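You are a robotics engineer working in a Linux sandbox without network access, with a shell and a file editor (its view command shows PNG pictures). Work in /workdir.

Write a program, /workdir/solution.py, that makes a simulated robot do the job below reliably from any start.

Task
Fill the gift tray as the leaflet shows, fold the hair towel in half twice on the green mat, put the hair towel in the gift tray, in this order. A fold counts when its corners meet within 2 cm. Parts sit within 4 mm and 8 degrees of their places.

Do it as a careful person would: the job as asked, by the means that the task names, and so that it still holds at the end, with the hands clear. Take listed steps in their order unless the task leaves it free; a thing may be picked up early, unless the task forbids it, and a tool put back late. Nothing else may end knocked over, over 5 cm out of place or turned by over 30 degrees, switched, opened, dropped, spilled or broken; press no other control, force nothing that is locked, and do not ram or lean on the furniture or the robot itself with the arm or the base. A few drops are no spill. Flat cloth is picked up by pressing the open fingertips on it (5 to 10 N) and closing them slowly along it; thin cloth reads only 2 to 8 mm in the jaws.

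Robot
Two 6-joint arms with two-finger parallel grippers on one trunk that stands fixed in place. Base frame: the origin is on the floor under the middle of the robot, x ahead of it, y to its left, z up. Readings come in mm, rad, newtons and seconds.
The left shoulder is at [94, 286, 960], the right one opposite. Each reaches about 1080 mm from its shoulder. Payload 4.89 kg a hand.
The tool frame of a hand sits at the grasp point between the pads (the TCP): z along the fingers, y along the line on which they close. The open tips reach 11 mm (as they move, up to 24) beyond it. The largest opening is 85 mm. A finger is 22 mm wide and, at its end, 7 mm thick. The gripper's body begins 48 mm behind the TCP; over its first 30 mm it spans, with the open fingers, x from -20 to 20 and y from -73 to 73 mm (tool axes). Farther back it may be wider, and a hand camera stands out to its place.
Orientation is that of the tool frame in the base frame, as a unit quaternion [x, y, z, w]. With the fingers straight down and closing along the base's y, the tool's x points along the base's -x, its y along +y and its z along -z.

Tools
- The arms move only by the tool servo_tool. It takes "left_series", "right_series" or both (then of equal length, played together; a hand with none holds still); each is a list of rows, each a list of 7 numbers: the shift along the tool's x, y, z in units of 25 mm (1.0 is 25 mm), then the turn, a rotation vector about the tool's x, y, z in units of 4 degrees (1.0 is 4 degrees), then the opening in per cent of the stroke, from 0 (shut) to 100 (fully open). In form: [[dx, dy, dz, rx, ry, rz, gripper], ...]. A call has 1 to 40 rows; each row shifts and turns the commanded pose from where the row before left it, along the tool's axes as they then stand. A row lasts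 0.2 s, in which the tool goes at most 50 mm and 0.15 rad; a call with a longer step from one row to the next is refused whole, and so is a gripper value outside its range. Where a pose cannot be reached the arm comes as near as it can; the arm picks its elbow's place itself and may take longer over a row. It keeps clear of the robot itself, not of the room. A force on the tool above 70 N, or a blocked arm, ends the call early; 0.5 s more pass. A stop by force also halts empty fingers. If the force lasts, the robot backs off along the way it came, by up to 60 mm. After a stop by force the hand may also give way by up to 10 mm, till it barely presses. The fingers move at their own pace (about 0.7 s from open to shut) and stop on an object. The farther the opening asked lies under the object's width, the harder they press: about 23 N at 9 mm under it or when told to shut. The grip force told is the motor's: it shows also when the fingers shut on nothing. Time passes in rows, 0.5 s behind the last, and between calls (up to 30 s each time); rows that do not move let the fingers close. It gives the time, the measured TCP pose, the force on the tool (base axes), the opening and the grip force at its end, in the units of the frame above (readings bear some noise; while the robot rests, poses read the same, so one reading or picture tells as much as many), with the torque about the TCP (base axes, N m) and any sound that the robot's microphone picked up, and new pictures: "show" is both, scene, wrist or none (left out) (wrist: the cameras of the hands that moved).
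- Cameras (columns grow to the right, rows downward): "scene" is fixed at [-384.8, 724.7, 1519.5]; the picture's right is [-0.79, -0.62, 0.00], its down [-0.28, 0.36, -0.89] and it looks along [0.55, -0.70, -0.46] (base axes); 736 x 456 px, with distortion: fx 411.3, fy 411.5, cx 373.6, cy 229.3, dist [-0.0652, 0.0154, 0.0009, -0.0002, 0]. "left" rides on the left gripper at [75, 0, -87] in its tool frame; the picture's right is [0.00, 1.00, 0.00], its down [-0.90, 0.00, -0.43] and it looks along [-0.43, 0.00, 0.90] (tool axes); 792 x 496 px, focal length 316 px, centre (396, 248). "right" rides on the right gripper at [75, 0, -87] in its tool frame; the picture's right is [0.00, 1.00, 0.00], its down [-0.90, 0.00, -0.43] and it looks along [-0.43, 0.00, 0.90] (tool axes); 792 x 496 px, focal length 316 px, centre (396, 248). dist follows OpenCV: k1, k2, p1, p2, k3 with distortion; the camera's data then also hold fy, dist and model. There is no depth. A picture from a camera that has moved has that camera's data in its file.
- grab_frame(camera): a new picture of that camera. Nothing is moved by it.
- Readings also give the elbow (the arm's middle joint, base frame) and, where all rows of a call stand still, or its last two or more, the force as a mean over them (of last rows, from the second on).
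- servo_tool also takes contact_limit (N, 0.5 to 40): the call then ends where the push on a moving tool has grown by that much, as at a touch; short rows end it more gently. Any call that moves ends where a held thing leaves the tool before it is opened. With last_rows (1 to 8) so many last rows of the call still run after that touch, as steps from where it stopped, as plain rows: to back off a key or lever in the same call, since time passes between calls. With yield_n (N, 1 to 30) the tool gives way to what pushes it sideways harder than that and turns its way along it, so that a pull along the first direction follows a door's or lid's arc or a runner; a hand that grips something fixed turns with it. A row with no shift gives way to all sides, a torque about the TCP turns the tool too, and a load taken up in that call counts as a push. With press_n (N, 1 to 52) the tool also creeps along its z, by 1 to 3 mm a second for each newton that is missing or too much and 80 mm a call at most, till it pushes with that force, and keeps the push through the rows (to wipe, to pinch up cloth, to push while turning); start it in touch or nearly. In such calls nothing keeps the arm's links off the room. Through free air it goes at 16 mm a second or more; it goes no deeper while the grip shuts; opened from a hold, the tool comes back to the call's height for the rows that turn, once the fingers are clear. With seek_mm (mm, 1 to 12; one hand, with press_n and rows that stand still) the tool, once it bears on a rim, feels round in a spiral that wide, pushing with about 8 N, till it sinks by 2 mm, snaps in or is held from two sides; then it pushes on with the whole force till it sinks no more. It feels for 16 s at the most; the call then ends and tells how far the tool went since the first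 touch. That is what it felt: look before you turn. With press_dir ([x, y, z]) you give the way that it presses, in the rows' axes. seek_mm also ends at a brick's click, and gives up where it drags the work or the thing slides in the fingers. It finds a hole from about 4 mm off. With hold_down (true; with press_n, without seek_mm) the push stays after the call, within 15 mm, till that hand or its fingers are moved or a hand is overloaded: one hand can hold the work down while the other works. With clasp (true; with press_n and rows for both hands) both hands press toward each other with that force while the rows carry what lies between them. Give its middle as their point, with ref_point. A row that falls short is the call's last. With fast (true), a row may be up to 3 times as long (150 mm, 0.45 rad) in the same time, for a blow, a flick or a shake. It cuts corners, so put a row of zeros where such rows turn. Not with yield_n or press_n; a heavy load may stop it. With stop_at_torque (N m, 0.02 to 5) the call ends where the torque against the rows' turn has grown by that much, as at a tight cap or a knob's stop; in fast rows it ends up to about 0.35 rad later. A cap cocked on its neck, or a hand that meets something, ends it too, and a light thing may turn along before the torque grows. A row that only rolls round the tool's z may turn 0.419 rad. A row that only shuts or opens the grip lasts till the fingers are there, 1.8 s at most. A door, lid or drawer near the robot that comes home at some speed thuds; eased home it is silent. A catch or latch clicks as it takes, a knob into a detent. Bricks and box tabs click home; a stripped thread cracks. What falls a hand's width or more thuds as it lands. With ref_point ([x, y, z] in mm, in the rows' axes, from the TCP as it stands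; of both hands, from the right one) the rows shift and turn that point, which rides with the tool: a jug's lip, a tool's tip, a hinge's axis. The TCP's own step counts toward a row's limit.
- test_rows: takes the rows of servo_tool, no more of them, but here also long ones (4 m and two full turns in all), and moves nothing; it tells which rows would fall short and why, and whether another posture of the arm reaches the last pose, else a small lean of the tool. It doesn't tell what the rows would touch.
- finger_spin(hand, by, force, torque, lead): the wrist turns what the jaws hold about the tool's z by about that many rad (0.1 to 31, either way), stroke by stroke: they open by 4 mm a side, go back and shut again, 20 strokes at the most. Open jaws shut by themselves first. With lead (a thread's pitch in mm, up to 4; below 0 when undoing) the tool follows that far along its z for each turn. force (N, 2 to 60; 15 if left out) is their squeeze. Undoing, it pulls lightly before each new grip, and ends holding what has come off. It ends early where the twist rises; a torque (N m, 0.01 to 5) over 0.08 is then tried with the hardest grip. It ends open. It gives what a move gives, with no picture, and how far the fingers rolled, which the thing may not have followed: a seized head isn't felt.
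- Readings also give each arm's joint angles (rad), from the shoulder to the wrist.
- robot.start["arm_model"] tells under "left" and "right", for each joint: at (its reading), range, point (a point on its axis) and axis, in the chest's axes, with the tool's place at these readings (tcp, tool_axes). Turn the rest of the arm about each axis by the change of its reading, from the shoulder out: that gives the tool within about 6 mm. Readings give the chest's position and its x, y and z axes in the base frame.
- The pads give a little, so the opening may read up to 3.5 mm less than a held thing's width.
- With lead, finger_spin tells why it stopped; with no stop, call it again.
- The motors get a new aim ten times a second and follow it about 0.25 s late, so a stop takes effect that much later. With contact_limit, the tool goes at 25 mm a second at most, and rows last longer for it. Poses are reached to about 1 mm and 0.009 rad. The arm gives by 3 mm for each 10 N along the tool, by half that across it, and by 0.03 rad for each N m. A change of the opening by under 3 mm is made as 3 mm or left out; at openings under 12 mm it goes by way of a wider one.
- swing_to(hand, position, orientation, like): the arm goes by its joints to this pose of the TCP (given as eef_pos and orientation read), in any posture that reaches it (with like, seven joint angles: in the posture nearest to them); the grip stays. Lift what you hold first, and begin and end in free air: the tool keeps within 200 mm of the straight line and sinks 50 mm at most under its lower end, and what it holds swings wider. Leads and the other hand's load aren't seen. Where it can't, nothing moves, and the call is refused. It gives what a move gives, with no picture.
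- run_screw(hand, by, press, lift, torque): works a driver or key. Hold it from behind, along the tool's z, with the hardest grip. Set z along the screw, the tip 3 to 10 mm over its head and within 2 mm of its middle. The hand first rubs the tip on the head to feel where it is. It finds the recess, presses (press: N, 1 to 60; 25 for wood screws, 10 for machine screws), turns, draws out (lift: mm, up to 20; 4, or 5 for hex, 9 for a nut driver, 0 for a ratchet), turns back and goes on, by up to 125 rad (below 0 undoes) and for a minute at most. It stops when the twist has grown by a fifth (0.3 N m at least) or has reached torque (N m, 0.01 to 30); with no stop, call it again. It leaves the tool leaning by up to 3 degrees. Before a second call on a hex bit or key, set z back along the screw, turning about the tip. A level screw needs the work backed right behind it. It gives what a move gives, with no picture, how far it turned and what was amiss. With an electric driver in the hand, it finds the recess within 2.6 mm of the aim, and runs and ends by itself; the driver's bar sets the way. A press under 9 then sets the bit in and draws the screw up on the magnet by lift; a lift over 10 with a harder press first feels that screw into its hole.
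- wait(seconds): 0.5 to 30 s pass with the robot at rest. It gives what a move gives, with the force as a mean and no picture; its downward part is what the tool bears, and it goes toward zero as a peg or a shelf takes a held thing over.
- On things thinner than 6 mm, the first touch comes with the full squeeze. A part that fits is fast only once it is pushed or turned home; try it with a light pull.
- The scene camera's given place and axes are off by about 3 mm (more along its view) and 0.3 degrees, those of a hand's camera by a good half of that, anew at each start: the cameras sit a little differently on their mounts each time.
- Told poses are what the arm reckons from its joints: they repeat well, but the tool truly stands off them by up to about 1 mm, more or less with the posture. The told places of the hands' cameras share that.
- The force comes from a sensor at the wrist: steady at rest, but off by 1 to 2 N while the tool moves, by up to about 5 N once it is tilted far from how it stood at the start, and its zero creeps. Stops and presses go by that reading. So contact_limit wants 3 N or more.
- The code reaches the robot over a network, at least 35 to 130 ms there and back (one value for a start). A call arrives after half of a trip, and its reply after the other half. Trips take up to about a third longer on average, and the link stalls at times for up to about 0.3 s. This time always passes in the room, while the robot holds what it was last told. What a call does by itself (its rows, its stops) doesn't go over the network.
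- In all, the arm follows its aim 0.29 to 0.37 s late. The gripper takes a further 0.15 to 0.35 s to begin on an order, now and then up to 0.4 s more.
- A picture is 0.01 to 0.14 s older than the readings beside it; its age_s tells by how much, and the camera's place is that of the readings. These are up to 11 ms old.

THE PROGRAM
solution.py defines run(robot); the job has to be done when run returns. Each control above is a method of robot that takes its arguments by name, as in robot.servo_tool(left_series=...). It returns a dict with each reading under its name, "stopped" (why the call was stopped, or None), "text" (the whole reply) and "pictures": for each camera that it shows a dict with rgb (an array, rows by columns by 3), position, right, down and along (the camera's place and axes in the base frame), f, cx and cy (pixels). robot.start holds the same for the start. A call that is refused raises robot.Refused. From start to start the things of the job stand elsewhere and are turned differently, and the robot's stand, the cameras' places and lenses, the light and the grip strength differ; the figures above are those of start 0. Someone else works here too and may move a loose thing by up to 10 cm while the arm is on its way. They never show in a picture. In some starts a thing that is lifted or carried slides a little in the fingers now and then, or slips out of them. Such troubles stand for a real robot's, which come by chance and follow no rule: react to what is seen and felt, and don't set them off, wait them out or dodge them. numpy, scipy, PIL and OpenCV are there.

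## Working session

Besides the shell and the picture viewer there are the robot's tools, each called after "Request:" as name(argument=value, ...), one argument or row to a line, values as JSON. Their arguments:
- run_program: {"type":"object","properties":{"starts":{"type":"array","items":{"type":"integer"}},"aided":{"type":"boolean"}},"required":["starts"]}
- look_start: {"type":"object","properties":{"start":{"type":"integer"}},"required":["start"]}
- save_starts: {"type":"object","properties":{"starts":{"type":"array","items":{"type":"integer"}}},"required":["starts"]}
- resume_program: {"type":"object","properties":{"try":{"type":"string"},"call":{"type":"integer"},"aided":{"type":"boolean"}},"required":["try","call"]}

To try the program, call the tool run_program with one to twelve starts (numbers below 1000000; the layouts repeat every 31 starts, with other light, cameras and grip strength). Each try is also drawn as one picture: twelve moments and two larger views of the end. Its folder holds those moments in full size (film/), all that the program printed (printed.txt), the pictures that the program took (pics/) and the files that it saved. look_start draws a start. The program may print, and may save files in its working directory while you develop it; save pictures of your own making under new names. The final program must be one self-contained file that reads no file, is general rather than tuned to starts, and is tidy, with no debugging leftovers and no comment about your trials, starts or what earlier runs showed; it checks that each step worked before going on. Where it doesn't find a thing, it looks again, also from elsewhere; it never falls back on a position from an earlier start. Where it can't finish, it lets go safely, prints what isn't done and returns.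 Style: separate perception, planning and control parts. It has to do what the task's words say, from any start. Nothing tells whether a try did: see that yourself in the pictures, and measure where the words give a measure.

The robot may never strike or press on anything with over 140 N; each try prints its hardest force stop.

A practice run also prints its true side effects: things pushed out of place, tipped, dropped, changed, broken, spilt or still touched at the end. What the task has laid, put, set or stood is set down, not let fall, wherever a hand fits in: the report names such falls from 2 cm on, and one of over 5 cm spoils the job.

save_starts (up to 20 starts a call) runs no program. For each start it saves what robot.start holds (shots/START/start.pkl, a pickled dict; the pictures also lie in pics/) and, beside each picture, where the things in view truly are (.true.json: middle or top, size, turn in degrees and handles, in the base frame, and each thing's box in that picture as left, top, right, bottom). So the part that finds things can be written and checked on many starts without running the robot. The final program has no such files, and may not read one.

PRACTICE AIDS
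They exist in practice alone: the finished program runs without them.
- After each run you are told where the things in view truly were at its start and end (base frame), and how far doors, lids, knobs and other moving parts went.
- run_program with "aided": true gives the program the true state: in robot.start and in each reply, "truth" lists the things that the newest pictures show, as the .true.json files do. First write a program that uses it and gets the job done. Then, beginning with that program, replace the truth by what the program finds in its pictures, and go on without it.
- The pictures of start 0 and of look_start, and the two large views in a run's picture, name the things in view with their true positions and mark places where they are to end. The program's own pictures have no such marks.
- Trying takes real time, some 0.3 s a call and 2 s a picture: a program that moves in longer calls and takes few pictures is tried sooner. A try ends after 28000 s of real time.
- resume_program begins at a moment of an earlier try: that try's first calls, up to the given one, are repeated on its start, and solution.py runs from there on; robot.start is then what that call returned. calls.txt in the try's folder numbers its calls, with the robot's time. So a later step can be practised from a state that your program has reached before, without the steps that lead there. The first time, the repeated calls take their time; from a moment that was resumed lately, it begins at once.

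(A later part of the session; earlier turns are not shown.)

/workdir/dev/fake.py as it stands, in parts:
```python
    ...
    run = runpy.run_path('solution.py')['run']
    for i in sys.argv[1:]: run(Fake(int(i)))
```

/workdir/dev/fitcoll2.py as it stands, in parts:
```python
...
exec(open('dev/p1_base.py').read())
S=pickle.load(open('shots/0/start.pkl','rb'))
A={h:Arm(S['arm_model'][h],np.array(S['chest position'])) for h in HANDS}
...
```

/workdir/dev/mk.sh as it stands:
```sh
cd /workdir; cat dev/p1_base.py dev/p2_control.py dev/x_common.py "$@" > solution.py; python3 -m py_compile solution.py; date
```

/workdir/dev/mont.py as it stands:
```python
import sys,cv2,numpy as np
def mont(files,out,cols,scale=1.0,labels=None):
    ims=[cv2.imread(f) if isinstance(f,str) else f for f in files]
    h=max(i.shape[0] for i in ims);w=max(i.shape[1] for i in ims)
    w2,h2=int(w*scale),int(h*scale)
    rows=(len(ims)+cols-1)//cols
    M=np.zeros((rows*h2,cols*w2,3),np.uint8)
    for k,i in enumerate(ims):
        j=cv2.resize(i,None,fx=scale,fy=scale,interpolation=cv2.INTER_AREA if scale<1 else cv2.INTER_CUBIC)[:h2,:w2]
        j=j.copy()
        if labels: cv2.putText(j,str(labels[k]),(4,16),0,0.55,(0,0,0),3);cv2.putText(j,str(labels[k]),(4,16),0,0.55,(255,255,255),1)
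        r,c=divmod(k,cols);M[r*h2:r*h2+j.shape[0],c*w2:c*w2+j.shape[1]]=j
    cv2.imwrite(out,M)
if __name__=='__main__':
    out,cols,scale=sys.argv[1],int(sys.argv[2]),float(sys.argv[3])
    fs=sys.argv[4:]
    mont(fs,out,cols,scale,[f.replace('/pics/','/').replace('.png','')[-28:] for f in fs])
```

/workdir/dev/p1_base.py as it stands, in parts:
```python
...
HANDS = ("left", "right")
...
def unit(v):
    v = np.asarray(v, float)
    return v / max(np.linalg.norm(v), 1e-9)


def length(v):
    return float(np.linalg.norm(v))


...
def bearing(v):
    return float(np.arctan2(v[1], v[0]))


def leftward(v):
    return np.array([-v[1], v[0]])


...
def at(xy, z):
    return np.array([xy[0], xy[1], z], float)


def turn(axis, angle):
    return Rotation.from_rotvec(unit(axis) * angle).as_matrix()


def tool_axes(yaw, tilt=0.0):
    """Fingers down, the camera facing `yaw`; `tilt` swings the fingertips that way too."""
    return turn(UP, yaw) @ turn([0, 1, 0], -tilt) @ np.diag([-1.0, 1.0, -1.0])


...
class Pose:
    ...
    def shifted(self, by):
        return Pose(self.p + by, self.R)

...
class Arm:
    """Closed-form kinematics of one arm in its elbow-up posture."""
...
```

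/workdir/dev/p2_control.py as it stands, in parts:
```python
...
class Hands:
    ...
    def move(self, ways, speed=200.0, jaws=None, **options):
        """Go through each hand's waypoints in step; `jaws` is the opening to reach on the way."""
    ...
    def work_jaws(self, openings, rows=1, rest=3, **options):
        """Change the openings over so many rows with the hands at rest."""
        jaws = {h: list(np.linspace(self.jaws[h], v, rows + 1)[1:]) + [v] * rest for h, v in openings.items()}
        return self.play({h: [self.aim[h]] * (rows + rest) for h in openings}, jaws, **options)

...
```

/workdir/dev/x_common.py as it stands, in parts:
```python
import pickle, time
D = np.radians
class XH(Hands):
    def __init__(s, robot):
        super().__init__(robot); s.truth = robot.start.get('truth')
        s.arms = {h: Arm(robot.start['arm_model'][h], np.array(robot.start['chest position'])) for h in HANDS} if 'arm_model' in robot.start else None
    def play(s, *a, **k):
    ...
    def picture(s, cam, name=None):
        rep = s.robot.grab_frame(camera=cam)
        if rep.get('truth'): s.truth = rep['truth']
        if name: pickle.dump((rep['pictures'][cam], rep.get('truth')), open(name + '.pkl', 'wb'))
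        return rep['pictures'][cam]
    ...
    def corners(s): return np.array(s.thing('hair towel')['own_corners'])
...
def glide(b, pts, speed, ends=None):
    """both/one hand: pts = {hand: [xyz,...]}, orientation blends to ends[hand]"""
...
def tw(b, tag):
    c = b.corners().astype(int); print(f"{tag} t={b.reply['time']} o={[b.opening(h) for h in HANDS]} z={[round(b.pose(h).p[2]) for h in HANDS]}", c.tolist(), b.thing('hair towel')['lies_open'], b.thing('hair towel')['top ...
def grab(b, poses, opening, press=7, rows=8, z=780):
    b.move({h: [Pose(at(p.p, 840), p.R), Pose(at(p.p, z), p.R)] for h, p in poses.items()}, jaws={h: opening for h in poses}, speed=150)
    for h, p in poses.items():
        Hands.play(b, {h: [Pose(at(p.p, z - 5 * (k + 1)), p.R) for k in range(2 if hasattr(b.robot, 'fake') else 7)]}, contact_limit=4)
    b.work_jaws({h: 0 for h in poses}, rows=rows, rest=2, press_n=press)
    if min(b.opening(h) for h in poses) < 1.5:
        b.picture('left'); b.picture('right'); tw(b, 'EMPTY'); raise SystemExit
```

Request:
run_program(
  starts=[0,31,62,93,124,155],
  aided=true,
)

```text
start 0: the program ran to its end; ended at 125 s after 51 calls; force stops 0; side effects: none; picture: runs/016_start0/film.png
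truly, at the start (base frame, mm): mini shampoo middle [654.0, 365.0, 782.0], turned 115.0 degrees; mini conditioner middle [629.0, 277.0, 782.0], turned 74.0 degrees; mini shower gel middle [655.0, 218.0, 782.0], turned -85.0 degrees; wrapped soap middle [635.0, 143.0, 760.0], turned 158.0 degrees; hair towel middle [795.0, -185.0, 762.0], its own corners [[793.0, -189.0, 746.0], [919.0, -281.0, 749.0], [865.0, -75.0, 745.0], [678.0, -76.0, 745.0]], 38% lying open; green mat top [775.0, -155.0, 742.0], turned -90.0 degrees; gift tray top [864.0, 235.0, 745.0], turned 180.0 degrees; gift tray middle [830.0, 235.0, 757.0], turned 180.0 degrees
truly, at the end (base frame, mm): mini shampoo middle [654.0, 365.0, 782.0], turned 115.0 degrees; mini conditioner middle [629.0, 277.0, 782.0], turned 74.0 degrees; mini shower gel middle [655.0, 218.0, 782.0], turned -85.0 degrees; wrapped soap middle [635.0, 143.0, 760.0], turned 158.0 degrees; hair towel middle [856.0, 247.0, 770.0], its own corners [[873.0, 278.0, 748.0], [878.0, 298.0, 753.0], [918.0, 306.0, 748.0], [854.0, 295.0, 748.0]], 21% lying open; green mat top [775.0, -155.0, 742.0], turned -90.0 degrees; gift tray middle [830.0, 235.0, 757.0], turned 180.0 degrees; red mailer left inner wall middle [733.0, -561.0, 741.0], turned to -0.0 degrees (shut 90.0, open 0.0); red mailer left wall top middle [733.0, -590.0, 741.0], turned to -0.0 degrees (shut 90.0, open 0.0); red mailer left front ear middle [656.0, -628.0, 741.0], turned to -0.0 degrees (shut 90.0, open 0.0); red mailer left outer wall middle [733.0, -620.0, 741.0], turned to -0.0 degrees (shut 90.0, open 0.0); red mailer left back ear middle [809.0, -628.0, 741.0], turned to 0.0 degrees (shut 90.0, open 0.0); red mailer front wall middle [655.0, -735.0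, 741.0], turned to 0.0 degrees (shut 90.0, open 0.0); red mailer middle [733.0, -735.0, 741.0], turned -90.0 degrees; gift leaflet middle [1113.0, -10.0, 873.0], turned -89.0 degrees; red mailer left lid wing middle [888.0, -639.0, 741.0], turned to 0.0 degrees (shut 90.0, open 0.0)
truly, parts that move: red mailer left inner wall turns from 90 (shut) to 0 (open) degrees: -0 at the start, -0 to -0 on the way, -0 at the end; red mailer left wall top turns from 90 (shut) to 0 (open) degrees: -0 at the start, -0 to -0 on the way, -0 at the end; red mailer left lid wing turns from 90 (shut) to 0 (open) degrees: 0 at the start, 0 to 0 on the way, 0 at the end; red mailer left back ear turns from 90 (shut) to 0 (open) degrees: 0 at the start, 0 to 0 on the way, 0 at the end; red mailer left outer wall turns from 90 (shut) to 0 (open) degrees: -0 at the start, -0 to -0 on the way, -0 at the end; red mailer left front ear turns from 90 (shut) to 0 (open) degrees: -0 at the start, -0 to -0 on the way, -0 at the end; red mailer lid turns from 90 (shut) to 0 (open) degrees: -0 at the start, -0 to -0 on the way, -0 at the end; red mailer back wall turns from 90 (shut) to 0 (open) degrees: -0 at the start, -0 to -0 on the way, -0 at the end
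variant 0
flat t=34.5 o=[30.0, 29.6] z=[950, 1018] [[655, -375, 747], [928, -355, 745], [915, 44, 754], [648, 41, 745]] 1.0 754.0
laid1 t=53.7 o=[4.0, 4.4] z=[766, 766] [[780, -372, 745], [783, -366, 751], [775, 45, 756], [769, 45, 746]] 0.5 759.0
FOLD1 t=61.7 o=[15.9, 16.4] z=[949, 1019] [[780, -372, 745], [784, -366, 751], [775, 44, 756], [770, 44, 746]] 0.51 766.0
pinch2 t=75.6 o=[15.9, 7.2] z=[1000, 772] [[777, -368, 745], [780, -363, 751], [774, 31, 756], [769, 31, 746]] 0.48 765.0
laid2 t=86.3 o=[15.9, 2.8] z=[1000, 772] [[663, -12, 745], [688, 9, 750], [758, 39, 745], [691, 84, 745]] 0.28 792.0
FOLD2 t=92.7 o=[15.9, 31.6] z=[1000, 939] [[663, -12, 745], [688, 9, 750], [758, 39, 745], [691, 84, 746]] 0.28 792.0
   spread [108, 108]
pinch3 t=109.6 o=[18.4, 31.6] z=[781, 1000] [[673, -13, 744], [694, 11, 750], [769, 38, 746], [682, 87, 745]] 0.23 800.0
carried t=113.9 o=[17.2, 31.6] z=[901, 1000] [[873, 284, 748], [854, 282, 815], [918, 300, 835], [863, 287, 748]] 0.16 911.0
BAY t=124.9 o=[85.2, 31.6] z=[928, 1000] [[873, 278, 748], [878, 298, 753], [918, 306, 748], [854, 295, 748]] 0.21 807.0
   spread [65, 65]

start 31: the program ran to its end; ended at 121 s after 51 calls; force stops 0; side effects: none; picture: runs/016_start31/film.png
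truly, at the start (base frame, mm): mini shampoo middle [654.0, 365.0, 782.0], turned 115.0 degrees; mini conditioner middle [629.0, 277.0, 782.0], turned 74.0 degrees; mini shower gel middle [655.0, 218.0, 782.0], turned -85.0 degrees; wrapped soap middle [635.0, 143.0, 760.0], turned 158.0 degrees; hair towel middle [795.0, -185.0, 762.0], its own corners [[793.0, -189.0, 746.0], [919.0, -281.0, 749.0], [865.0, -75.0, 745.0], [678.0, -76.0, 745.0]], 38% lying open; green mat top [775.0, -155.0, 742.0], turned -90.0 degrees; gift tray top [864.0, 235.0, 745.0], turned 180.0 degrees; gift tray middle [830.0, 235.0, 757.0], turned 180.0 degrees
truly, at the end (base frame, mm): mini shampoo middle [654.0, 365.0, 782.0], turned 115.0 degrees; mini conditioner middle [629.0, 277.0, 782.0], turned 74.0 degrees; mini shower gel middle [655.0, 218.0, 782.0], turned -85.0 degrees; wrapped soap middle [635.0, 143.0, 760.0], turned 158.0 degrees; hair towel middle [871.0, 235.0, 768.0], its own corners [[923.0, 290.0, 748.0], [928.0, 262.0, 748.0], [941.0, 313.0, 748.0], [928.0, 293.0, 754.0]], 19% lying open; green mat top [775.0, -155.0, 742.0], turned -90.0 degrees; gift tray middle [830.0, 235.0, 757.0], turned 180.0 degrees; red mailer left inner wall middle [733.0, -561.0, 741.0], turned to -0.0 degrees (shut 90.0, open 0.0); red mailer left wall top middle [733.0, -590.0, 741.0], turned to -0.0 degrees (shut 90.0, open 0.0); red mailer left front ear middle [656.0, -628.0, 741.0], turned to -0.0 degrees (shut 90.0, open 0.0); red mailer left outer wall middle [733.0, -620.0, 741.0], turned to -0.0 degrees (shut 90.0, open 0.0); red mailer left back ear middle [809.0, -628.0, 741.0], turned to 0.0 degrees (shut 90.0, open 0.0); red mailer front wall middle [655.0, -735.0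, 741.0], turned to 0.0 degrees (shut 90.0, open 0.0); red mailer middle [733.0, -735.0, 741.0], turned -90.0 degrees; gift leaflet middle [1113.0, -10.0, 873.0], turned -89.0 degrees; red mailer left lid wing middle [888.0, -639.0, 741.0], turned to 0.0 degrees (shut 90.0, open 0.0)
truly, parts that move: red mailer left inner wall turns from 90 (shut) to 0 (open) degrees: -0 at the start, -0 to -0 on the way, -0 at the end; red mailer left wall top turns from 90 (shut) to 0 (open) degrees: -0 at the start, -0 to -0 on the way, -0 at the end; red mailer left lid wing turns from 90 (shut) to 0 (open) degrees: 0 at the start, 0 to 0 on the way, 0 at the end; red mailer left back ear turns from 90 (shut) to 0 (open) degrees: 0 at the start, 0 to 0 on the way, 0 at the end; red mailer left outer wall turns from 90 (shut) to 0 (open) degrees: -0 at the start, -0 to -0 on the way, -0 at the end; red mailer left front ear turns from 90 (shut) to 0 (open) degrees: -0 at the start, -0 to -0 on the way, -0 at the end; red mailer back wall turns from 90 (shut) to 0 (open) degrees: -0 at the start, -0 to -0 on the way, -0 at the end; red mailer lid turns from 90 (shut) to 0 (open) degrees: -0 at the start, -0 to -0 on the way, -0 at the end
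variant 1
flat t=33.6 o=[29.4, 30.4] z=[951, 1019] [[659, -371, 747], [936, -353, 746], [923, 46, 748], [651, 44, 745]] 0.99 750.0
laid1 t=51.3 o=[4.3, 4.0] z=[766, 767] [[769, -374, 745], [779, -363, 752], [774, 48, 753], [768, 44, 746]] 0.51 764.0
FOLD1 t=59.5 o=[16.4, 16.1] z=[949, 1020] [[770, -374, 745], [780, -362, 752], [775, 47, 753], [768, 44, 746]] 0.52 765.0
pinch2 t=69.7 o=[16.4, 9.3] z=[999, 774] [[770, -361, 745], [780, -350, 752], [774, 32, 753], [767, 28, 746]] 0.48 776.0
laid2 t=79.5 o=[16.4, 7.8] z=[999, 771] [[770, 74, 745], [775, 47, 745], [794, 45, 762], [780, 51, 757]] 0.27 783.0
FOLD2 t=86.7 o=[16.4, 32.5] z=[999, 940] [[770, 74, 745], [775, 47, 745], [794, 45, 762], [780, 51, 757]] 0.28 781.0
   spread [38, 41]
pinch3 t=107.6 o=[16.1, 32.5] z=[781, 1000] [[768, 58, 745], [774, 31, 745], [792, 27, 762], [778, 35, 758]] 0.23 791.0
carried t=112.1 o=[15.2, 32.5] z=[898, 1000] [[924, 273, 771], [929, 247, 788], [945, 278, 825], [928, 279, 804]] 0.12 901.0
BAY t=121.3 o=[85.2, 32.5] z=[925, 1000] [[923, 290, 748], [928, 262, 748], [941, 313, 748], [928, 293, 754]] 0.19 808.0
   spread [53, 53]

start 62: the program ran to its end; ended at 117 s after 50 calls; force stops 0; side effects: none; picture: runs/016_start62/film.png
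truly, at the start (base frame, mm): mini shampoo middle [654.0, 365.0, 782.0], turned 115.0 degrees; mini conditioner middle [629.0, 277.0, 782.0], turned 74.0 degrees; mini shower gel middle [655.0, 218.0, 782.0], turned -85.0 degrees; wrapped soap middle [635.0, 143.0, 760.0], turned 158.0 degrees; hair towel middle [795.0, -185.0, 762.0], its own corners [[793.0, -189.0, 746.0], [919.0, -281.0, 749.0], [865.0, -75.0, 745.0], [678.0, -76.0, 745.0]], 38% lying open; green mat top [775.0, -155.0, 742.0], turned -90.0 degrees; gift tray top [864.0, 235.0, 745.0], turned 180.0 degrees; gift tray middle [830.0, 235.0, 757.0], turned 180.0 degrees; red mailer left inner wall middle [733.0, -561.0, 741.0], turned to -0.0 degrees (shut 90.0, open 0.0)
truly, at the end (base frame, mm): mini shampoo middle [654.0, 365.0, 782.0], turned 115.0 degrees; mini conditioner middle [629.0, 277.0, 782.0], turned 74.0 degrees; mini shower gel middle [655.0, 218.0, 782.0], turned -85.0 degrees; wrapped soap middle [635.0, 143.0, 760.0], turned 158.0 degrees; hair towel middle [874.0, 223.0, 757.0], its own corners [[917.0, 125.0, 763.0], [918.0, 137.0, 767.0], [954.0, 135.0, 748.0], [923.0, 104.0, 780.0]], 31% lying open; green mat top [775.0, -155.0, 742.0], turned -90.0 degrees; gift tray top [864.0, 235.0, 745.0], turned 180.0 degrees; gift tray middle [830.0, 235.0, 757.0], turned 180.0 degrees; red mailer left inner wall middle [733.0, -561.0, 741.0], turned to -0.0 degrees (shut 90.0, open 0.0); red mailer left wall top middle [733.0, -590.0, 741.0], turned to -0.0 degrees (shut 90.0, open 0.0); red mailer left front ear middle [656.0, -628.0, 741.0], turned to -0.0 degrees (shut 90.0, open 0.0); red mailer left outer wall middle [733.0, -620.0, 741.0], turned to -0.0 degrees (shut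 90.0, open 0.0); red mailer left back ear middle [809.0, -628.0, 741.0], turned to 0.0 degrees (shut 90.0, open 0.0); red mailer front wall middle [655.0, -735.0, 741.0], turned to 0.0 degrees (shut 90.0, open 0.0); red mailer middle [733.0, -735.0, 741.0], turned -90.0 degrees; gift leaflet middle [1113.0, -10.0, 873.0], turned -89.0 degrees
truly, parts that move: red mailer left inner wall turns from 90 (shut) to 0 (open) degrees: -0 at the start, -0 to -0 on the way, -0 at the end; red mailer left wall top turns from 90 (shut) to 0 (open) degrees: -0 at the start, -0 to -0 on the way, -0 at the end; red mailer left lid wing turns from 90 (shut) to 0 (open) degrees: 0 at the start, 0 to 0 on the way, 0 at the end; red mailer left back ear turns from 90 (shut) to 0 (open) degrees: 0 at the start, 0 to 0 on the way, 0 at the end; red mailer left outer wall turns from 90 (shut) to 0 (open) degrees: -0 at the start, -0 to -0 on the way, -0 at the end; red mailer left front ear turns from 90 (shut) to 0 (open) degrees: -0 at the start, -0 to -0 on the way, -0 at the end; red mailer lid turns from 90 (shut) to 0 (open) degrees: -0 at the start, -0 to -0 on the way, -0 at the end; red mailer front wall turns from 90 (shut) to 0 (open) degrees: 0 at the start, 0 to 0 on the way, 0 at the end
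variant 2
flat t=34.8 o=[29.7, 30.0] z=[950, 1020] [[657, -361, 748], [930, -354, 745], [925, 50, 748], [652, 56, 745]] 0.99 750.0
laid1 t=53.0 o=[4.1, 4.1] z=[767, 767] [[777, -359, 745], [780, -358, 752], [772, 57, 753], [767, 58, 746]] 0.5 761.0
FOLD1 t=61.4 o=[15.9, 15.9] z=[949, 1019] [[777, -359, 745], [780, -358, 751], [772, 57, 753], [767, 57, 746]] 0.51 756.0
pinch2 t=72.2 o=[15.9, 8.4] z=[999, 774] [[777, -343, 745], [779, -342, 751], [774, 40, 753], [769, 44, 746]] 0.47 780.0
laid2 t=81.5 o=[15.9, 7.3] z=[999, 769] [[774, -293, 756], [780, -285, 762], [818, -276, 745], [785, -315, 745]] 0.3 775.0
FOLD2 t=88.4 o=[15.9, 32.1] z=[999, 941] [[774, -293, 756], [780, -285, 762], [818, -276, 745], [785, -315, 745]] 0.3 775.0
   spread [51, 51]
down t=96.1 o=[44.8, 32.1] z=[778, 1000] [[774, -293, 756], [780, -285, 762], [818, -276, 745], [785, -315, 745]] 0.3 775.0
pinch3 t=100.4 o=[9.2, 32.1] z=[770, 1000] [[774, -296, 756], [780, -288, 762], [818, -278, 745], [786, -317, 745]] 0.29 775.0
carried t=107.2 o=[8.4, 32.1] z=[986, 1000] [[921, 90, 779], [922, 86, 797], [924, 159, 765], [927, 91, 745]] 0.09 982.0
laid3 t=110.9 o=[8.4, 32.1] z=[786, 1000] [[917, 125, 764], [918, 138, 767], [954, 135, 748], [923, 104, 781]] 0.3 782.0
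BAY t=116.6 o=[32.1, 32.1] z=[938, 1000] [[917, 125, 763], [918, 137, 767], [954, 135, 748], [923, 104, 780]] 0.31 780.0
   spread [44, 54]

start 93: the program ran to its end; ended at 122 s after 51 calls; force stops 0; side effects: none; picture: runs/016_start93/film.png
truly, at the start (base frame, mm): mini shampoo middle [654.0, 365.0, 782.0], turned 115.0 degrees; mini conditioner middle [629.0, 277.0, 782.0], turned 74.0 degrees; mini shower gel middle [655.0, 218.0, 782.0], turned -85.0 degrees; wrapped soap middle [635.0, 143.0, 760.0], turned 158.0 degrees; hair towel middle [795.0, -185.0, 762.0], its own corners [[793.0, -189.0, 746.0], [919.0, -281.0, 749.0], [865.0, -75.0, 745.0], [678.0, -76.0, 745.0]], 38% lying open; green mat top [775.0, -155.0, 742.0], turned -90.0 degrees; gift tray top [864.0, 235.0, 745.0], turned 180.0 degrees; gift tray middle [830.0, 235.0, 757.0], turned 180.0 degrees
truly, at the end (base frame, mm): mini shampoo middle [654.0, 365.0, 782.0], turned 115.0 degrees; mini conditioner middle [629.0, 277.0, 782.0], turned 74.0 degrees; mini shower gel middle [655.0, 218.0, 782.0], turned -85.0 degrees; wrapped soap middle [635.0, 143.0, 760.0], turned 158.0 degrees; hair towel middle [858.0, 241.0, 765.0], its own corners [[899.0, 347.0, 748.0], [771.0, 155.0, 762.0], [912.0, 319.0, 748.0], [909.0, 349.0, 754.0]], 26% lying open; green mat top [775.0, -155.0, 742.0], turned -90.0 degrees; gift tray middle [830.0, 235.0, 757.0], turned 180.0 degrees; red mailer left inner wall middle [733.0, -561.0, 741.0], turned to -0.0 degrees (shut 90.0, open 0.0); red mailer left wall top middle [733.0, -590.0, 741.0], turned to -0.0 degrees (shut 90.0, open 0.0); red mailer left front ear middle [656.0, -628.0, 741.0], turned to -0.0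 degrees (shut 90.0, open 0.0); red mailer left outer wall middle [733.0, -620.0, 741.0], turned to -0.0 degrees (shut 90.0, open 0.0); red mailer left back ear middle [809.0, -628.0, 741.0], turned to 0.0 degrees (shut 90.0, open 0.0); red mailer front wall middle [655.0, -735.0, 741.0], turned to 0.0 degrees (shut 90.0, open 0.0); red mailer middle [733.0, -735.0, 741.0], turned -90.0 degrees; red mailer left lid wing middle [888.0, -639.0, 741.0], turned to 0.0 degrees (shut 90.0, open 0.0); gift leaflet middle [1113.0, -10.0, 873.0], turned -89.0 degrees
truly, parts that move: red mailer left inner wall turns from 90 (shut) to 0 (open) degrees: -0 at the start, -0 to -0 on the way, -0 at the end; red mailer left wall top turns from 90 (shut) to 0 (open) degrees: -0 at the start, -0 to -0 on the way, -0 at the end; red mailer left lid wing turns from 90 (shut) to 0 (open) degrees: 0 at the start, 0 to 0 on the way, 0 at the end; red mailer left back ear turns from 90 (shut) to 0 (open) degrees: 0 at the start, 0 to 0 on the way, 0 at the end; red mailer left outer wall turns from 90 (shut) to 0 (open) degrees: -0 at the start, -0 to -0 on the way, -0 at the end; red mailer left front ear turns from 90 (shut) to 0 (open) degrees: -0 at the start, -0 to -0 on the way, -0 at the end; red mailer lid turns from 90 (shut) to 0 (open) degrees: -0 at the start, -0 to -0 on the way, -0 at the end; red mailer back wall turns from 90 (shut) to 0 (open) degrees: -0 at the start, -0 to -0 on the way, -0 at the end
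variant 3
flat t=34.5 o=[30.5, 30.0] z=[950, 1019] [[656, -367, 747], [930, -358, 745], [924, 44, 746], [650, 49, 745]] 0.99 749.0
laid1 t=53.8 o=[4.5, 3.9] z=[766, 766] [[778, -365, 745], [781, -363, 751], [772, 48, 753], [766, 52, 746]] 0.5 760.0
FOLD1 t=61.7 o=[16.5, 16.0] z=[950, 1020] [[778, -365, 745], [782, -363, 751], [772, 48, 753], [766, 52, 746]] 0.51 754.0
pinch2 t=71.9 o=[16.5, 10.1] z=[1000, 772] [[776, -351, 745], [780, -348, 751], [773, 31, 751], [768, 35, 746]] 0.47 777.0
laid2 t=81.5 o=[16.5, 8.1] z=[1000, 771] [[773, 59, 747], [774, 43, 745], [803, 39, 754], [778, 62, 758]] 0.27 782.0
FOLD2 t=87.6 o=[16.5, 32.5] z=[1000, 941] [[773, 59, 747], [774, 43, 745], [804, 39, 754], [778, 62, 758]] 0.28 781.0
   spread [37, 38]
pinch3 t=105.8 o=[10.9, 32.5] z=[780, 1001] [[767, 53, 755], [765, 38, 746], [792, 27, 754], [769, 54, 762]] 0.24 785.0
carried t=110.1 o=[9.2, 32.5] z=[897, 1001] [[873, 334, 815], [771, 156, 764], [892, 318, 816], [870, 342, 826]] 0.23 890.0
BAY t=122.2 o=[85.1, 32.5] z=[929, 1001] [[899, 347, 748], [771, 155, 762], [912, 319, 748], [909, 349, 754]] 0.26 808.0
   spread [238, 238]

start 124: the program ran to its end; ended at 118 s after 50 calls; force stops 0; side effects: none; picture: runs/016_start124/film.png
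truly, at the start (base frame, mm): mini shampoo middle [654.0, 365.0, 782.0], turned 115.0 degrees; mini conditioner middle [629.0, 277.0, 782.0], turned 74.0 degrees; mini shower gel middle [655.0, 218.0, 782.0], turned -85.0 degrees; wrapped soap middle [635.0, 143.0, 760.0], turned 158.0 degrees; hair towel middle [795.0, -185.0, 762.0], its own corners [[793.0, -189.0, 746.0], [919.0, -281.0, 749.0], [865.0, -75.0, 745.0], [678.0, -76.0, 745.0]], 38% lying open; green mat top [775.0, -155.0, 742.0], turned -90.0 degrees; gift tray top [864.0, 235.0, 745.0], turned 180.0 degrees; gift tray middle [830.0, 235.0, 757.0], turned 180.0 degrees
truly, at the end (base frame, mm): mini shampoo middle [654.0, 365.0, 782.0], turned 115.0 degrees; mini conditioner middle [629.0, 277.0, 782.0], turned 74.0 degrees; mini shower gel middle [655.0, 218.0, 782.0], turned -85.0 degrees; wrapped soap middle [635.0, 143.0, 760.0], turned 158.0 degrees; hair towel middle [861.0, 258.0, 758.0], its own corners [[913.0, 144.0, 752.0], [921.0, 155.0, 760.0], [932.0, 191.0, 748.0], [916.0, 148.0, 748.0]], 27% lying open; green mat top [775.0, -155.0, 742.0], turned -90.0 degrees; gift tray top [864.0, 239.0, 745.0], turned 180.0 degrees; gift tray middle [830.0, 239.0, 757.0], turned 180.0 degrees; red mailer left inner wall middle [733.0, -561.0, 741.0], turned to -0.0 degrees (shut 90.0, open 0.0); red mailer left wall top middle [733.0, -590.0, 741.0], turned to -0.0 degrees (shut 90.0, open 0.0); red mailer left front ear middle [656.0, -628.0, 741.0], turned to -0.0 degrees (shut 90.0, open 0.0); red mailer left outer wall middle [733.0, -620.0, 741.0], turned to -0.0 degrees (shut 90.0, open 0.0); red mailer left back ear middle [809.0, -628.0, 741.0], turned to 0.0 degrees (shut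 90.0, open 0.0); red mailer front wall middle [655.0, -735.0, 741.0], turned to 0.0 degrees (shut 90.0, open 0.0); red mailer middle [733.0, -735.0, 741.0], turned -90.0 degrees; gift leaflet middle [1113.0, -10.0, 873.0], turned -89.0 degrees
truly, parts that move: red mailer left inner wall turns from 90 (shut) to 0 (open) degrees: -0 at the start, -0 to -0 on the way, -0 at the end; red mailer left wall top turns from 90 (shut) to 0 (open) degrees: -0 at the start, -0 to -0 on the way, -0 at the end; red mailer left lid wing turns from 90 (shut) to 0 (open) degrees: 0 at the start, 0 to 0 on the way, 0 at the end; red mailer left back ear turns from 90 (shut) to 0 (open) degrees: 0 at the start, 0 to 0 on the way, 0 at the end; red mailer left outer wall turns from 90 (shut) to 0 (open) degrees: -0 at the start, -0 to -0 on the way, -0 at the end; red mailer left front ear turns from 90 (shut) to 0 (open) degrees: -0 at the start, -0 to -0 on the way, -0 at the end; red mailer lid turns from 90 (shut) to 0 (open) degrees: -0 at the start, -0 to -0 on the way, -0 at the end; red mailer back wall turns from 90 (shut) to 0 (open) degrees: -0 at the start, -0 to -0 on the way, -0 at the end
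variant 4
flat t=36.0 o=[29.9, 30.4] z=[950, 1019] [[657, -367, 747], [933, -353, 746], [925, 48, 748], [652, 49, 745]] 0.99 749.0
laid1 t=56.2 o=[4.4, 4.4] z=[768, 767] [[776, -365, 745], [782, -360, 752], [774, 51, 753], [767, 52, 745]] 0.51 760.0
FOLD1 t=64.2 o=[16.5, 16.5] z=[950, 1020] [[776, -365, 745], [782, -360, 752], [775, 51, 753], [767, 52, 745]] 0.51 756.0
pinch2 t=73.9 o=[16.5, 9.2] z=[999, 773] [[774, -355, 745], [780, -350, 752], [775, 37, 753], [768, 38, 745]] 0.47 774.0
laid2 t=82.9 o=[16.5, 7.9] z=[999, 771] [[777, -294, 749], [787, -286, 756], [800, -243, 745], [781, -289, 745]] 0.26 775.0
FOLD2 t=89.3 o=[16.5, 31.9] z=[999, 941] [[777, -294, 749], [787, -286, 756], [800, -243, 745], [781, -289, 745]] 0.27 775.0
   spread [56, 56]
down t=97.8 o=[55.2, 31.9] z=[778, 1000] [[777, -294, 749], [787, -286, 756], [800, -243, 745], [781, -289, 745]] 0.27 775.0
pinch3 t=102.2 o=[11.2, 31.9] z=[770, 1000] [[775, -293, 749], [784, -284, 757], [800, -243, 745], [779, -289, 745]] 0.25 779.0
carried t=108.8 o=[9.9, 31.9] z=[985, 1000] [[914, 116, 777], [922, 102, 792], [930, 131, 794], [917, 124, 772]] 0.08 996.0
laid3 t=112.4 o=[9.9, 31.9] z=[785, 1000] [[913, 141, 752], [921, 152, 760], [932, 188, 748], [916, 144, 748]] 0.25 794.0
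BAY t=118.0 o=[31.9, 31.9] z=[936, 1000] [[913, 144, 752], [921, 155, 760], [932, 191, 748], [916, 148, 748]] 0.27 778.0
   spread [51, 51]

start 155: the program ran to its end; ended at 128 s after 51 calls; force stops 0; side effects: none; picture: runs/016_start155/film.png
truly, at the start (base frame, mm): mini shampoo middle [654.0, 365.0, 782.0], turned 115.0 degrees; mini conditioner middle [629.0, 277.0, 782.0], turned 74.0 degrees; mini shower gel middle [655.0, 218.0, 782.0], turned -85.0 degrees; wrapped soap middle [635.0, 143.0, 760.0], turned 158.0 degrees; hair towel middle [795.0, -185.0, 762.0], its own corners [[793.0, -189.0, 746.0], [919.0, -281.0, 749.0], [865.0, -75.0, 745.0], [678.0, -76.0, 745.0]], 38% lying open; green mat top [775.0, -155.0, 742.0], turned -90.0 degrees; gift tray top [864.0, 235.0, 745.0], turned 180.0 degrees; gift tray middle [830.0, 235.0, 757.0], turned 180.0 degrees
truly, at the end (base frame, mm): mini shampoo middle [654.0, 365.0, 782.0], turned 115.0 degrees; mini conditioner middle [629.0, 277.0, 782.0], turned 74.0 degrees; mini shower gel middle [655.0, 218.0, 782.0], turned -85.0 degrees; wrapped soap middle [635.0, 143.0, 760.0], turned 158.0 degrees; hair towel middle [803.0, 157.0, 765.0], its own corners [[711.0, -6.0, 745.0], [802.0, 20.0, 746.0], [895.0, 348.0, 749.0], [709.0, 162.0, 765.0]], 44% lying open; green mat top [775.0, -155.0, 742.0], turned -90.0 degrees; gift tray top [864.0, 235.0, 745.0], turned 180.0 degrees; gift tray middle [830.0, 235.0, 757.0], turned 180.0 degrees; red mailer left inner wall middle [733.0, -561.0, 741.0], turned to -0.0 degrees (shut 90.0, open 0.0); red mailer left wall top middle [733.0, -590.0, 741.0], turned to -0.0 degrees (shut 90.0, open 0.0); red mailer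 left front ear middle [656.0, -628.0, 741.0], turned to -0.0 degrees (shut 90.0, open 0.0); red mailer left outer wall middle [733.0, -620.0, 741.0], turned to -0.0 degrees (shut 90.0, open 0.0); red mailer left back ear middle [809.0, -628.0, 741.0], turned to 0.0 degrees (shut 90.0, open 0.0); red mailer front wall middle [655.0, -735.0, 741.0], turned to 0.0 degrees (shut 90.0, open 0.0); red mailer middle [733.0, -735.0, 741.0], turned -90.0 degrees; gift leaflet middle [1113.0, -10.0, 873.0], turned -89.0 degrees
truly, parts that move: red mailer left inner wall turns from 90 (shut) to 0 (open) degrees: -0 at the start, -0 to -0 on the way, -0 at the end; red mailer left wall top turns from 90 (shut) to 0 (open) degrees: -0 at the start, -0 to -0 on the way, -0 at the end; red mailer left lid wing turns from 90 (shut) to 0 (open) degrees: 0 at the start, 0 to 0 on the way, 0 at the end; red mailer left back ear turns from 90 (shut) to 0 (open) degrees: 0 at the start, 0 to 0 on the way, 0 at the end; red mailer left outer wall turns from 90 (shut) to 0 (open) degrees: -0 at the start, -0 to -0 on the way, -0 at the end; red mailer left front ear turns from 90 (shut) to 0 (open) degrees: -0 at the start, -0 to -0 on the way, -0 at the end; red mailer lid turns from 90 (shut) to 0 (open) degrees: -0 at the start, -0 to -0 on the way, -0 at the end; red mailer back wall turns from 90 (shut) to 0 (open) degrees: -0 at the start, -0 to -0 on the way, -0 at the end
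variant 5
flat t=35.2 o=[29.6, 30.0] z=[951, 1020] [[656, -367, 747], [932, -351, 745], [921, 50, 751], [648, 48, 745]] 0.99 751.0
laid1 t=52.5 o=[4.0, 4.0] z=[766, 767] [[775, -366, 745], [782, -361, 751], [774, 50, 755], [766, 51, 745]] 0.5 761.0
FOLD1 t=60.5 o=[16.0, 16.0] z=[948, 1021] [[776, -365, 745], [782, -361, 751], [772, 51, 755], [766, 51, 745]] 0.51 756.0
pinch2 t=75.3 o=[16.0, 6.4] z=[997, 772] [[775, -352, 745], [781, -348, 751], [770, 42, 754], [764, 42, 745]] 0.48 776.0
laid2 t=85.0 o=[16.0, 5.2] z=[997, 769] [[715, -18, 745], [759, 18, 745], [774, 69, 767], [733, 96, 747]] 0.27 793.0
FOLD2 t=91.5 o=[16.0, 32.4] z=[998, 941] [[715, -17, 745], [759, 18, 745], [775, 70, 766], [733, 96, 747]] 0.27 791.0
   spread [114, 114]
pinch3 t=113.0 o=[6.8, 32.4] z=[783, 1000] [[716, -17, 744], [758, 17, 745], [776, 62, 765], [727, 98, 748]] 0.25 798.0
carried t=117.5 o=[4.4, 32.4] z=[899, 1000] [[712, -7, 745], [800, 23, 746], [911, 310, 803], [709, 162, 766]] 0.39 891.0
BAY t=127.4 o=[70.9, 32.4] z=[939, 1000] [[711, -6, 745], [802, 20, 746], [895, 348, 749], [709, 162, 765]] 0.44 795.0
   spread [399, 399]
```

```bash
cd /workdir; ls runs/016_start31/pics/*.png runs/016_start62/pics/*.png | xargs -n1 basename | tr '\n' ' '; F=""; for k in 0 31 62 93 124 155; do F="$F $(ls runs/016_start$k/pics/*.png | grep -v 000_ | sed -n 4,6p)"; done; python3 dev/mont.py view/a.png 3 0.7 $F
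```

```text
000_left.png 000_right.png 000_scene.png 016_right.png 027_right.png 033_right.png 042_scene.png 044_right.png 049_right.png 058_left.png 060_scene.png 061_left.png 066_left.png 000_left.png 000_right.png 000_scene.png 016_right.png 027_right.png 033_right.png 042_scene.png 044_right.png 049_right.png 057_left.png 060_scene.png 065_left.png 
```

View /workdir/view/a.png

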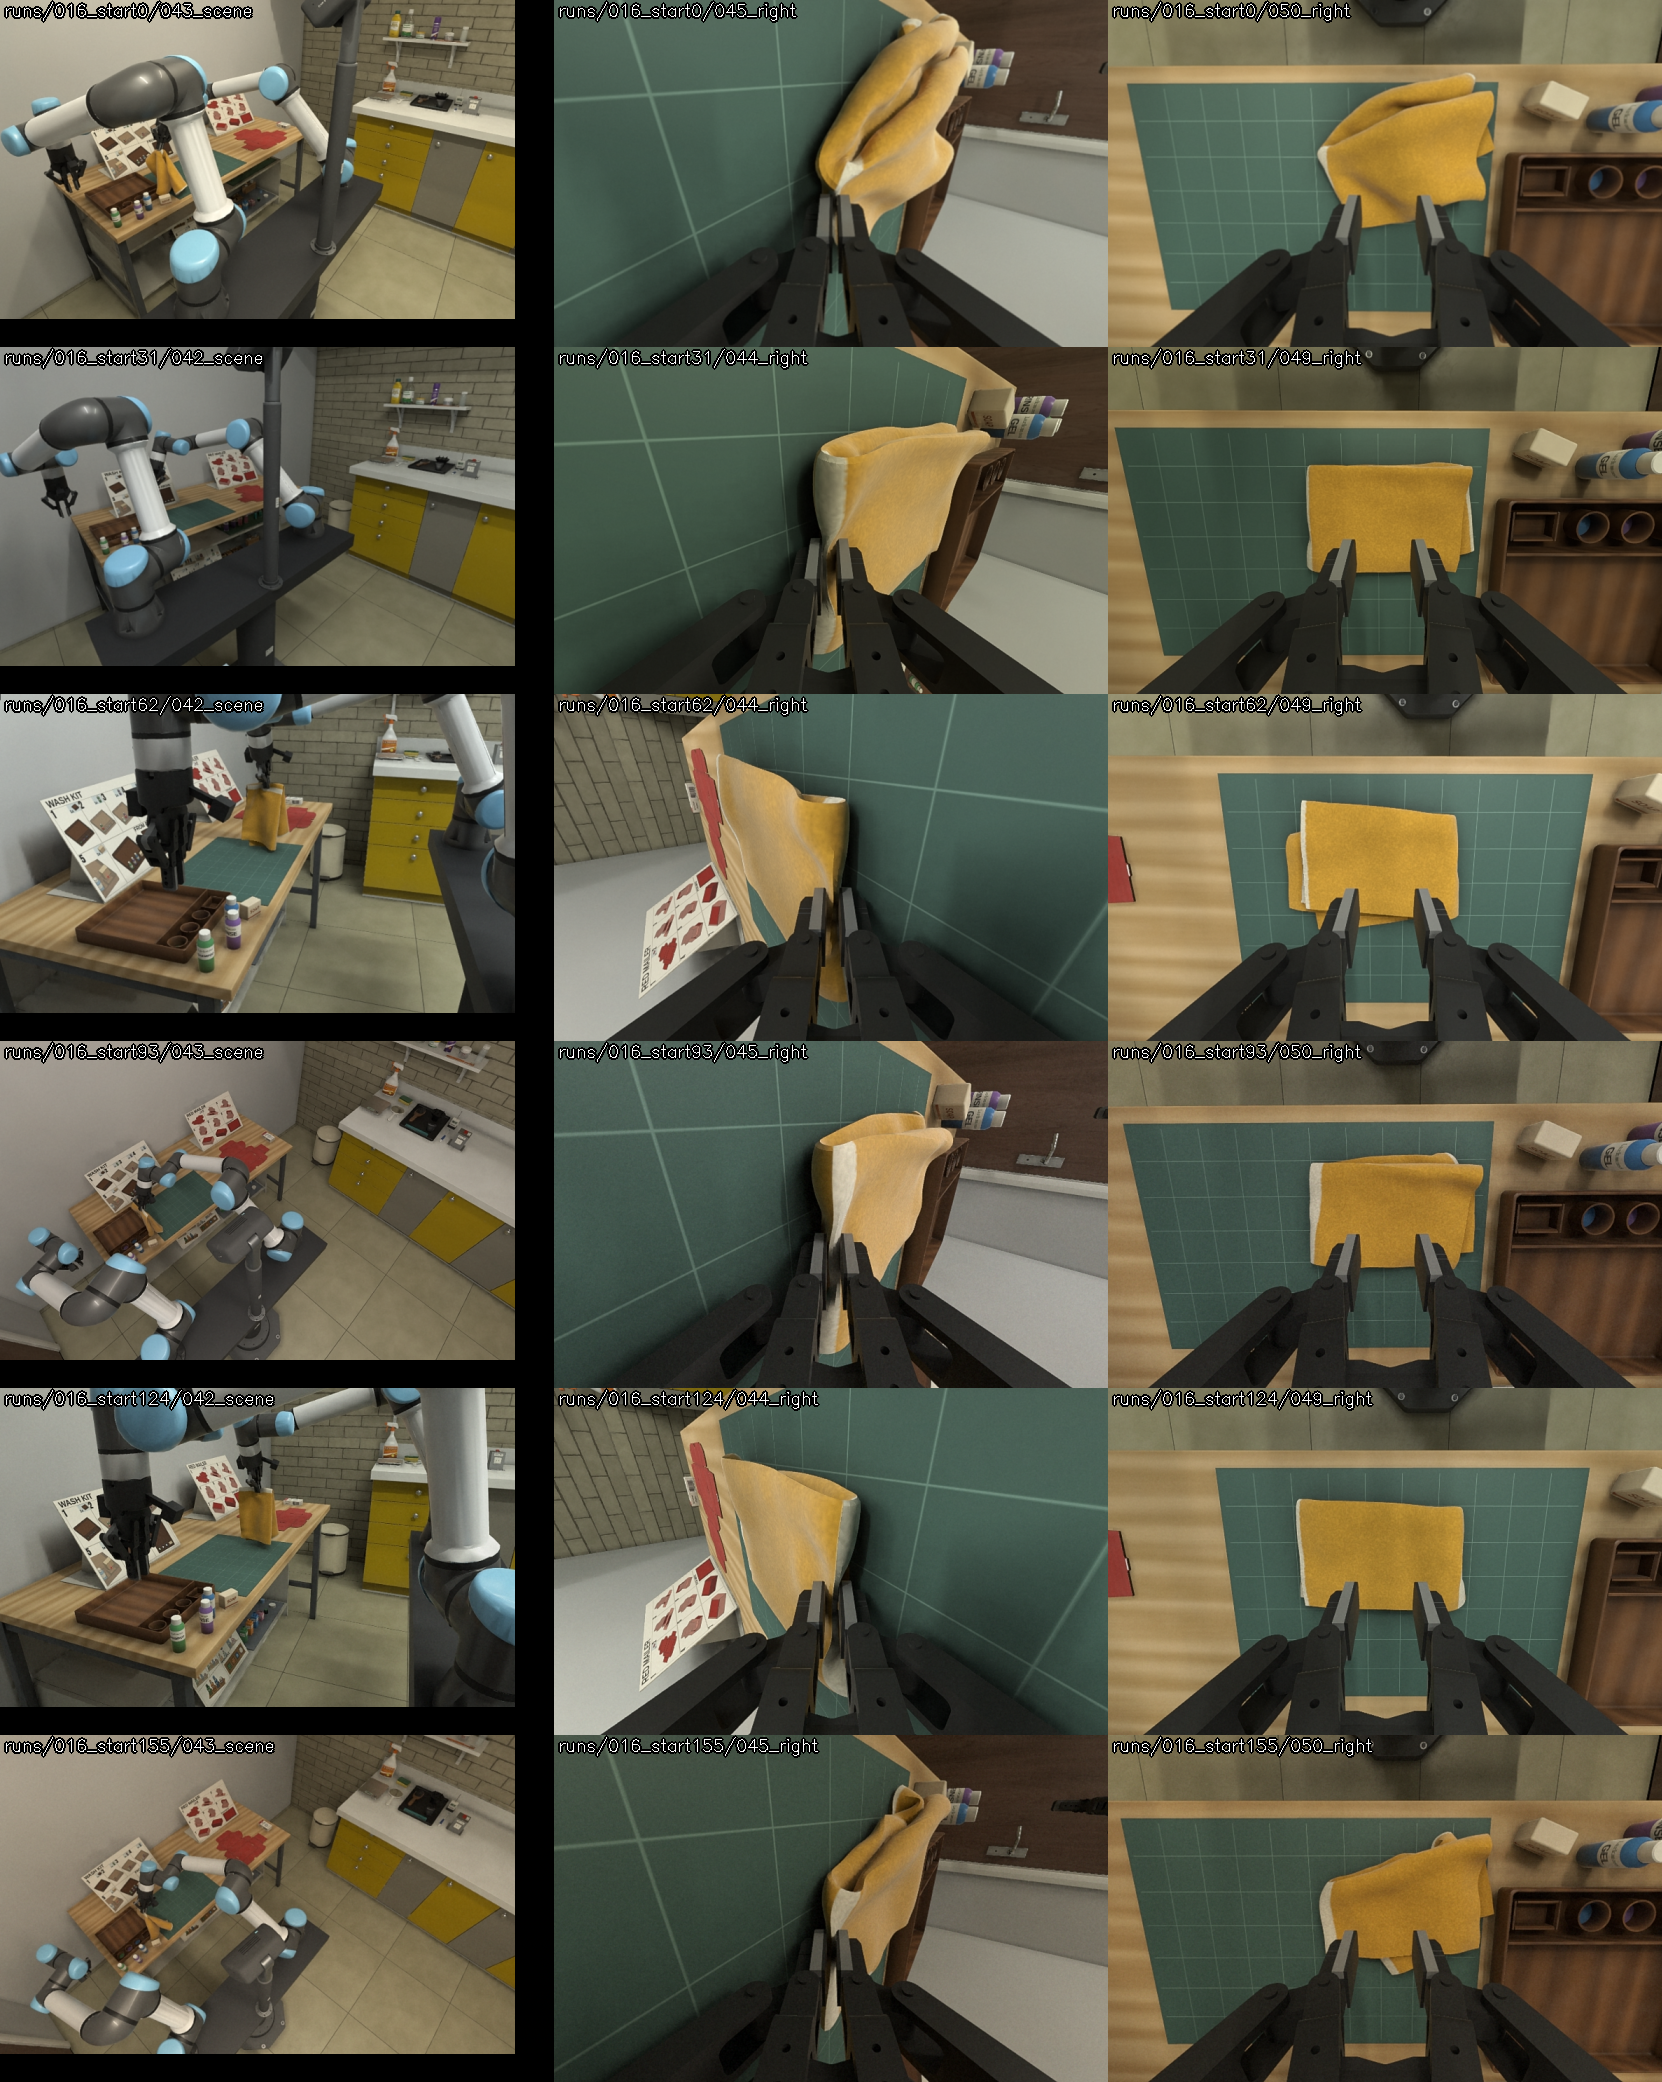

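```bash
cd /workdir
for k in 0 31 62 93 124 155; do grep grab_frame runs/016_start$k/calls.txt | sed -n 3p; done
python3 - <<'P'
import pickle
s=pickle.load(open('shots/0/start.pkl','rb'))
t=open('dev/x_common.py').read()
t=t.replace("s.arms = {h: Arm(robot.start['arm_model'][h], np.array(robot.start['chest position'])) for h in HANDS} if 'arm_model' in robot.start else None",
 "s.arms = {h: Arm(robot.start.get('arm_model', MODEL)[h], np.array(robot.start['chest position'])) for h in HANDS}")
import json
t=t.replace("D = np.radians","D = np.radians\nMODEL = "+json.dumps(s['arm_model']).replace('null','None'),1)
open('dev/x_common.py','w').write(t)
P
cat > dev/e11.py <<'E'
def spread_of(b):
    c = b.corners(); return np.round(c[1:] - c[0]).astype(int).tolist(), [round(max(length((p - q)[:n]) for p in c for q in c)) for n in (2, 3)]
def strip(b):
    c = np.array([[777, -365, 745], [781, -364, 752], [773, 49, 752], [769, 52, 746.]]) if hasattr(b.robot, 'fake') else b.corners()
    A, B = (c[2] + c[3])[:2] / 2, (c[0] + c[1])[:2] / 2; v = unit(A - B); u = -leftward(v)
    return A, B, u, v
def top(b, o, name=None):
    b.move({'right': [b.aim['right'].shifted([0, 0, 60]), Pose(at(o + [85, 0], 930), tool_axes(0, D(-15)))]}, speed=240); b.picture('right', name)
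def arc(b, h, P, T, lift, R1, n=12):
    s = np.linspace(0, 1, n + 1)[1:]; p = b.aim[h].p
    glide(b, {h: [at(p[:2] + (T[:2] - p[:2]) * (1 - np.cos(np.pi * k)) / 2, p[2] + (T[2] - p[2]) * k + lift * np.sin(np.pi * k)) for k in s]}, 130, ends={h: R1})
def over_cross(b, opening, side, roll, short):
    A, B, u, v = strip(b); d = opening / 2 + 9
    P = Pose(at(B + d * v - side * u, 770), tool_axes(bearing(u)))
    b.move({'left': [Pose(np.array([640, 480, 1000.]), tool_axes(0, 0))], 'right': [Pose(at(P.p, 900), P.R)]}, speed=240)
    grab(b, {'right': P}, opening, z=786); b.picture('right'); tw(b, 'pinch2')
    arc(b, 'right', P, at(A - short * v - side * u, 786), 130, turn(at(u, 0), -D(roll)) @ P.R); b.picture('right'); tw(b, 'laid2')
    b.work_jaws({'right': 45}, rows=2, rest=1)
    b.move({'right': [b.aim['right'].shifted(at(30 * v, 30))]}, speed=100)
    top(b, A - 100 * v - 65 * u); tw(b, 'FOLD2'); print('   spread', spread_of(b))
def over_along(b, opening, side, a0, a1, short):
    A, B, u, v = strip(b)
    P = Pose(at(B + 16 * v - side * u, 770), tool_axes(bearing(v), D(a0)))
    b.move({'left': [Pose(np.array([640, 480, 1000.]), tool_axes(0, 0))], 'right': [Pose(at(P.p, 900), P.R)]}, speed=240)
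    grab(b, {'right': P}, opening, z=786); b.picture('right'); tw(b, 'pinch2')
    arc(b, 'right', P, at(A - short * v - side * u, 786), 140, tool_axes(bearing(v), D(-a1))); b.picture('right'); tw(b, 'laid2')
    b.work_jaws({'right': opening}, rows=3, rest=1)
    b.move({'right': [b.aim['right'].shifted(at(30 * v, 30))]}, speed=100)
    top(b, A - 100 * v - 65 * u); tw(b, 'FOLD2'); print('   spread', spread_of(b))
def mid_lift(b, opening, side, roll, shift):
    A, B, u, v = strip(b); w = -v
    m = (A + B) / 2 - side * u - shift * w
    P = Pose(at(m, 770), tool_axes(bearing(u)))
    b.move({'left': [Pose(np.array([640, 480, 1000.]), tool_axes(0, 0))], 'right': [b.aim['right'], Pose(at(m, 900), P.R)]}, speed=240)
    grab(b, {'right': P}, opening, z=786); b.picture('right'); tw(b, 'pinch2')
    o = m + 90 * v
    def go(pts, r): glide(b, {'right': [at(o + s * w, z) for s, z in pts]}, 130, ends={'right': turn(at(leftward(w), 0), D(r)) @ P.R})
    glide(b, {'right': [at(m, 900)]}, 130)
    go([(-130, 985)], roll / 2); b.picture('scene'); tw(b, 'hang')
    go([(-70, 955), (-20, 905), (75, 795), (100, 770)], roll); tw(b, 'laid2')
    b.work_jaws({'right': 32}, rows=2, rest=1)
    b.move({'right': [b.aim['right'].shifted(at(40 * w, 16))]}, speed=100)
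    top(b, o - 30 * u); tw(b, 'FOLD2'); print('   spread', spread_of(b))
def run(robot):
    b = XH(robot); k = getattr(robot, 'k', None)
    if k is None: k = int(np.argmin([length(b.corners()[:, :2].ravel() - q) for q in np.array([[780,-372,784,-366,775,44,770,44],[770,-374,780,-362,775,47,768,44],[777,-359,780,-358,772,57,767,57],[778,-365,782,-363,772,48,766,52],[776,-365,782,-360,775,51,767,52],[776,-365,782,-361,772,51,766,51]])]))
    print('variant', k)
    if k == 0: over_cross(b, 60, 35, 30, 25)
    if k == 1: over_cross(b, 60, 55, 45, 25)
    if k == 2: over_along(b, 65, 45, 20, 20, 10)
    if k == 3: over_along(b, 80, 60, 20, 20, 10)
    if k == 4: mid_lift(b, 80, 25, 55, 3)
    if k == 5: mid_lift(b, 80, 42, 55, 3)
E
sed -i 's/    for i in sys.argv\[1:\]: run(Fake(int(i)))/    for i in sys.argv[1:]:\n        f = Fake(int(i.split(":")[0]))\n        if ":" in i: f.k = int(i.split(":")[1])\n        run(f)/' dev/fake.py
bash dev/mk.sh dev/e11.py; for k in 0 1 2 3 4 5; do python3 dev/fake.py 0:$k 2>&1 | tail -1; done
```

```text
25 61.8 s grab_frame
25 59.6 s grab_frame
25 61.5 s grab_frame
25 61.7 s grab_frame
25 64.3 s grab_frame
25 60.6 s grab_frame
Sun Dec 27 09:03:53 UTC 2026
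NameError: name 'false' is not defined. Did you mean: 'False'?
NameError: name 'false' is not defined. Did you mean: 'False'?
NameError: name 'false' is not defined. Did you mean: 'False'?
NameError: name 'false' is not defined. Did you mean: 'False'?
NameError: name 'false' is not defined. Did you mean: 'False'?
NameError: name 'false' is not defined. Did you mean: 'False'?
```

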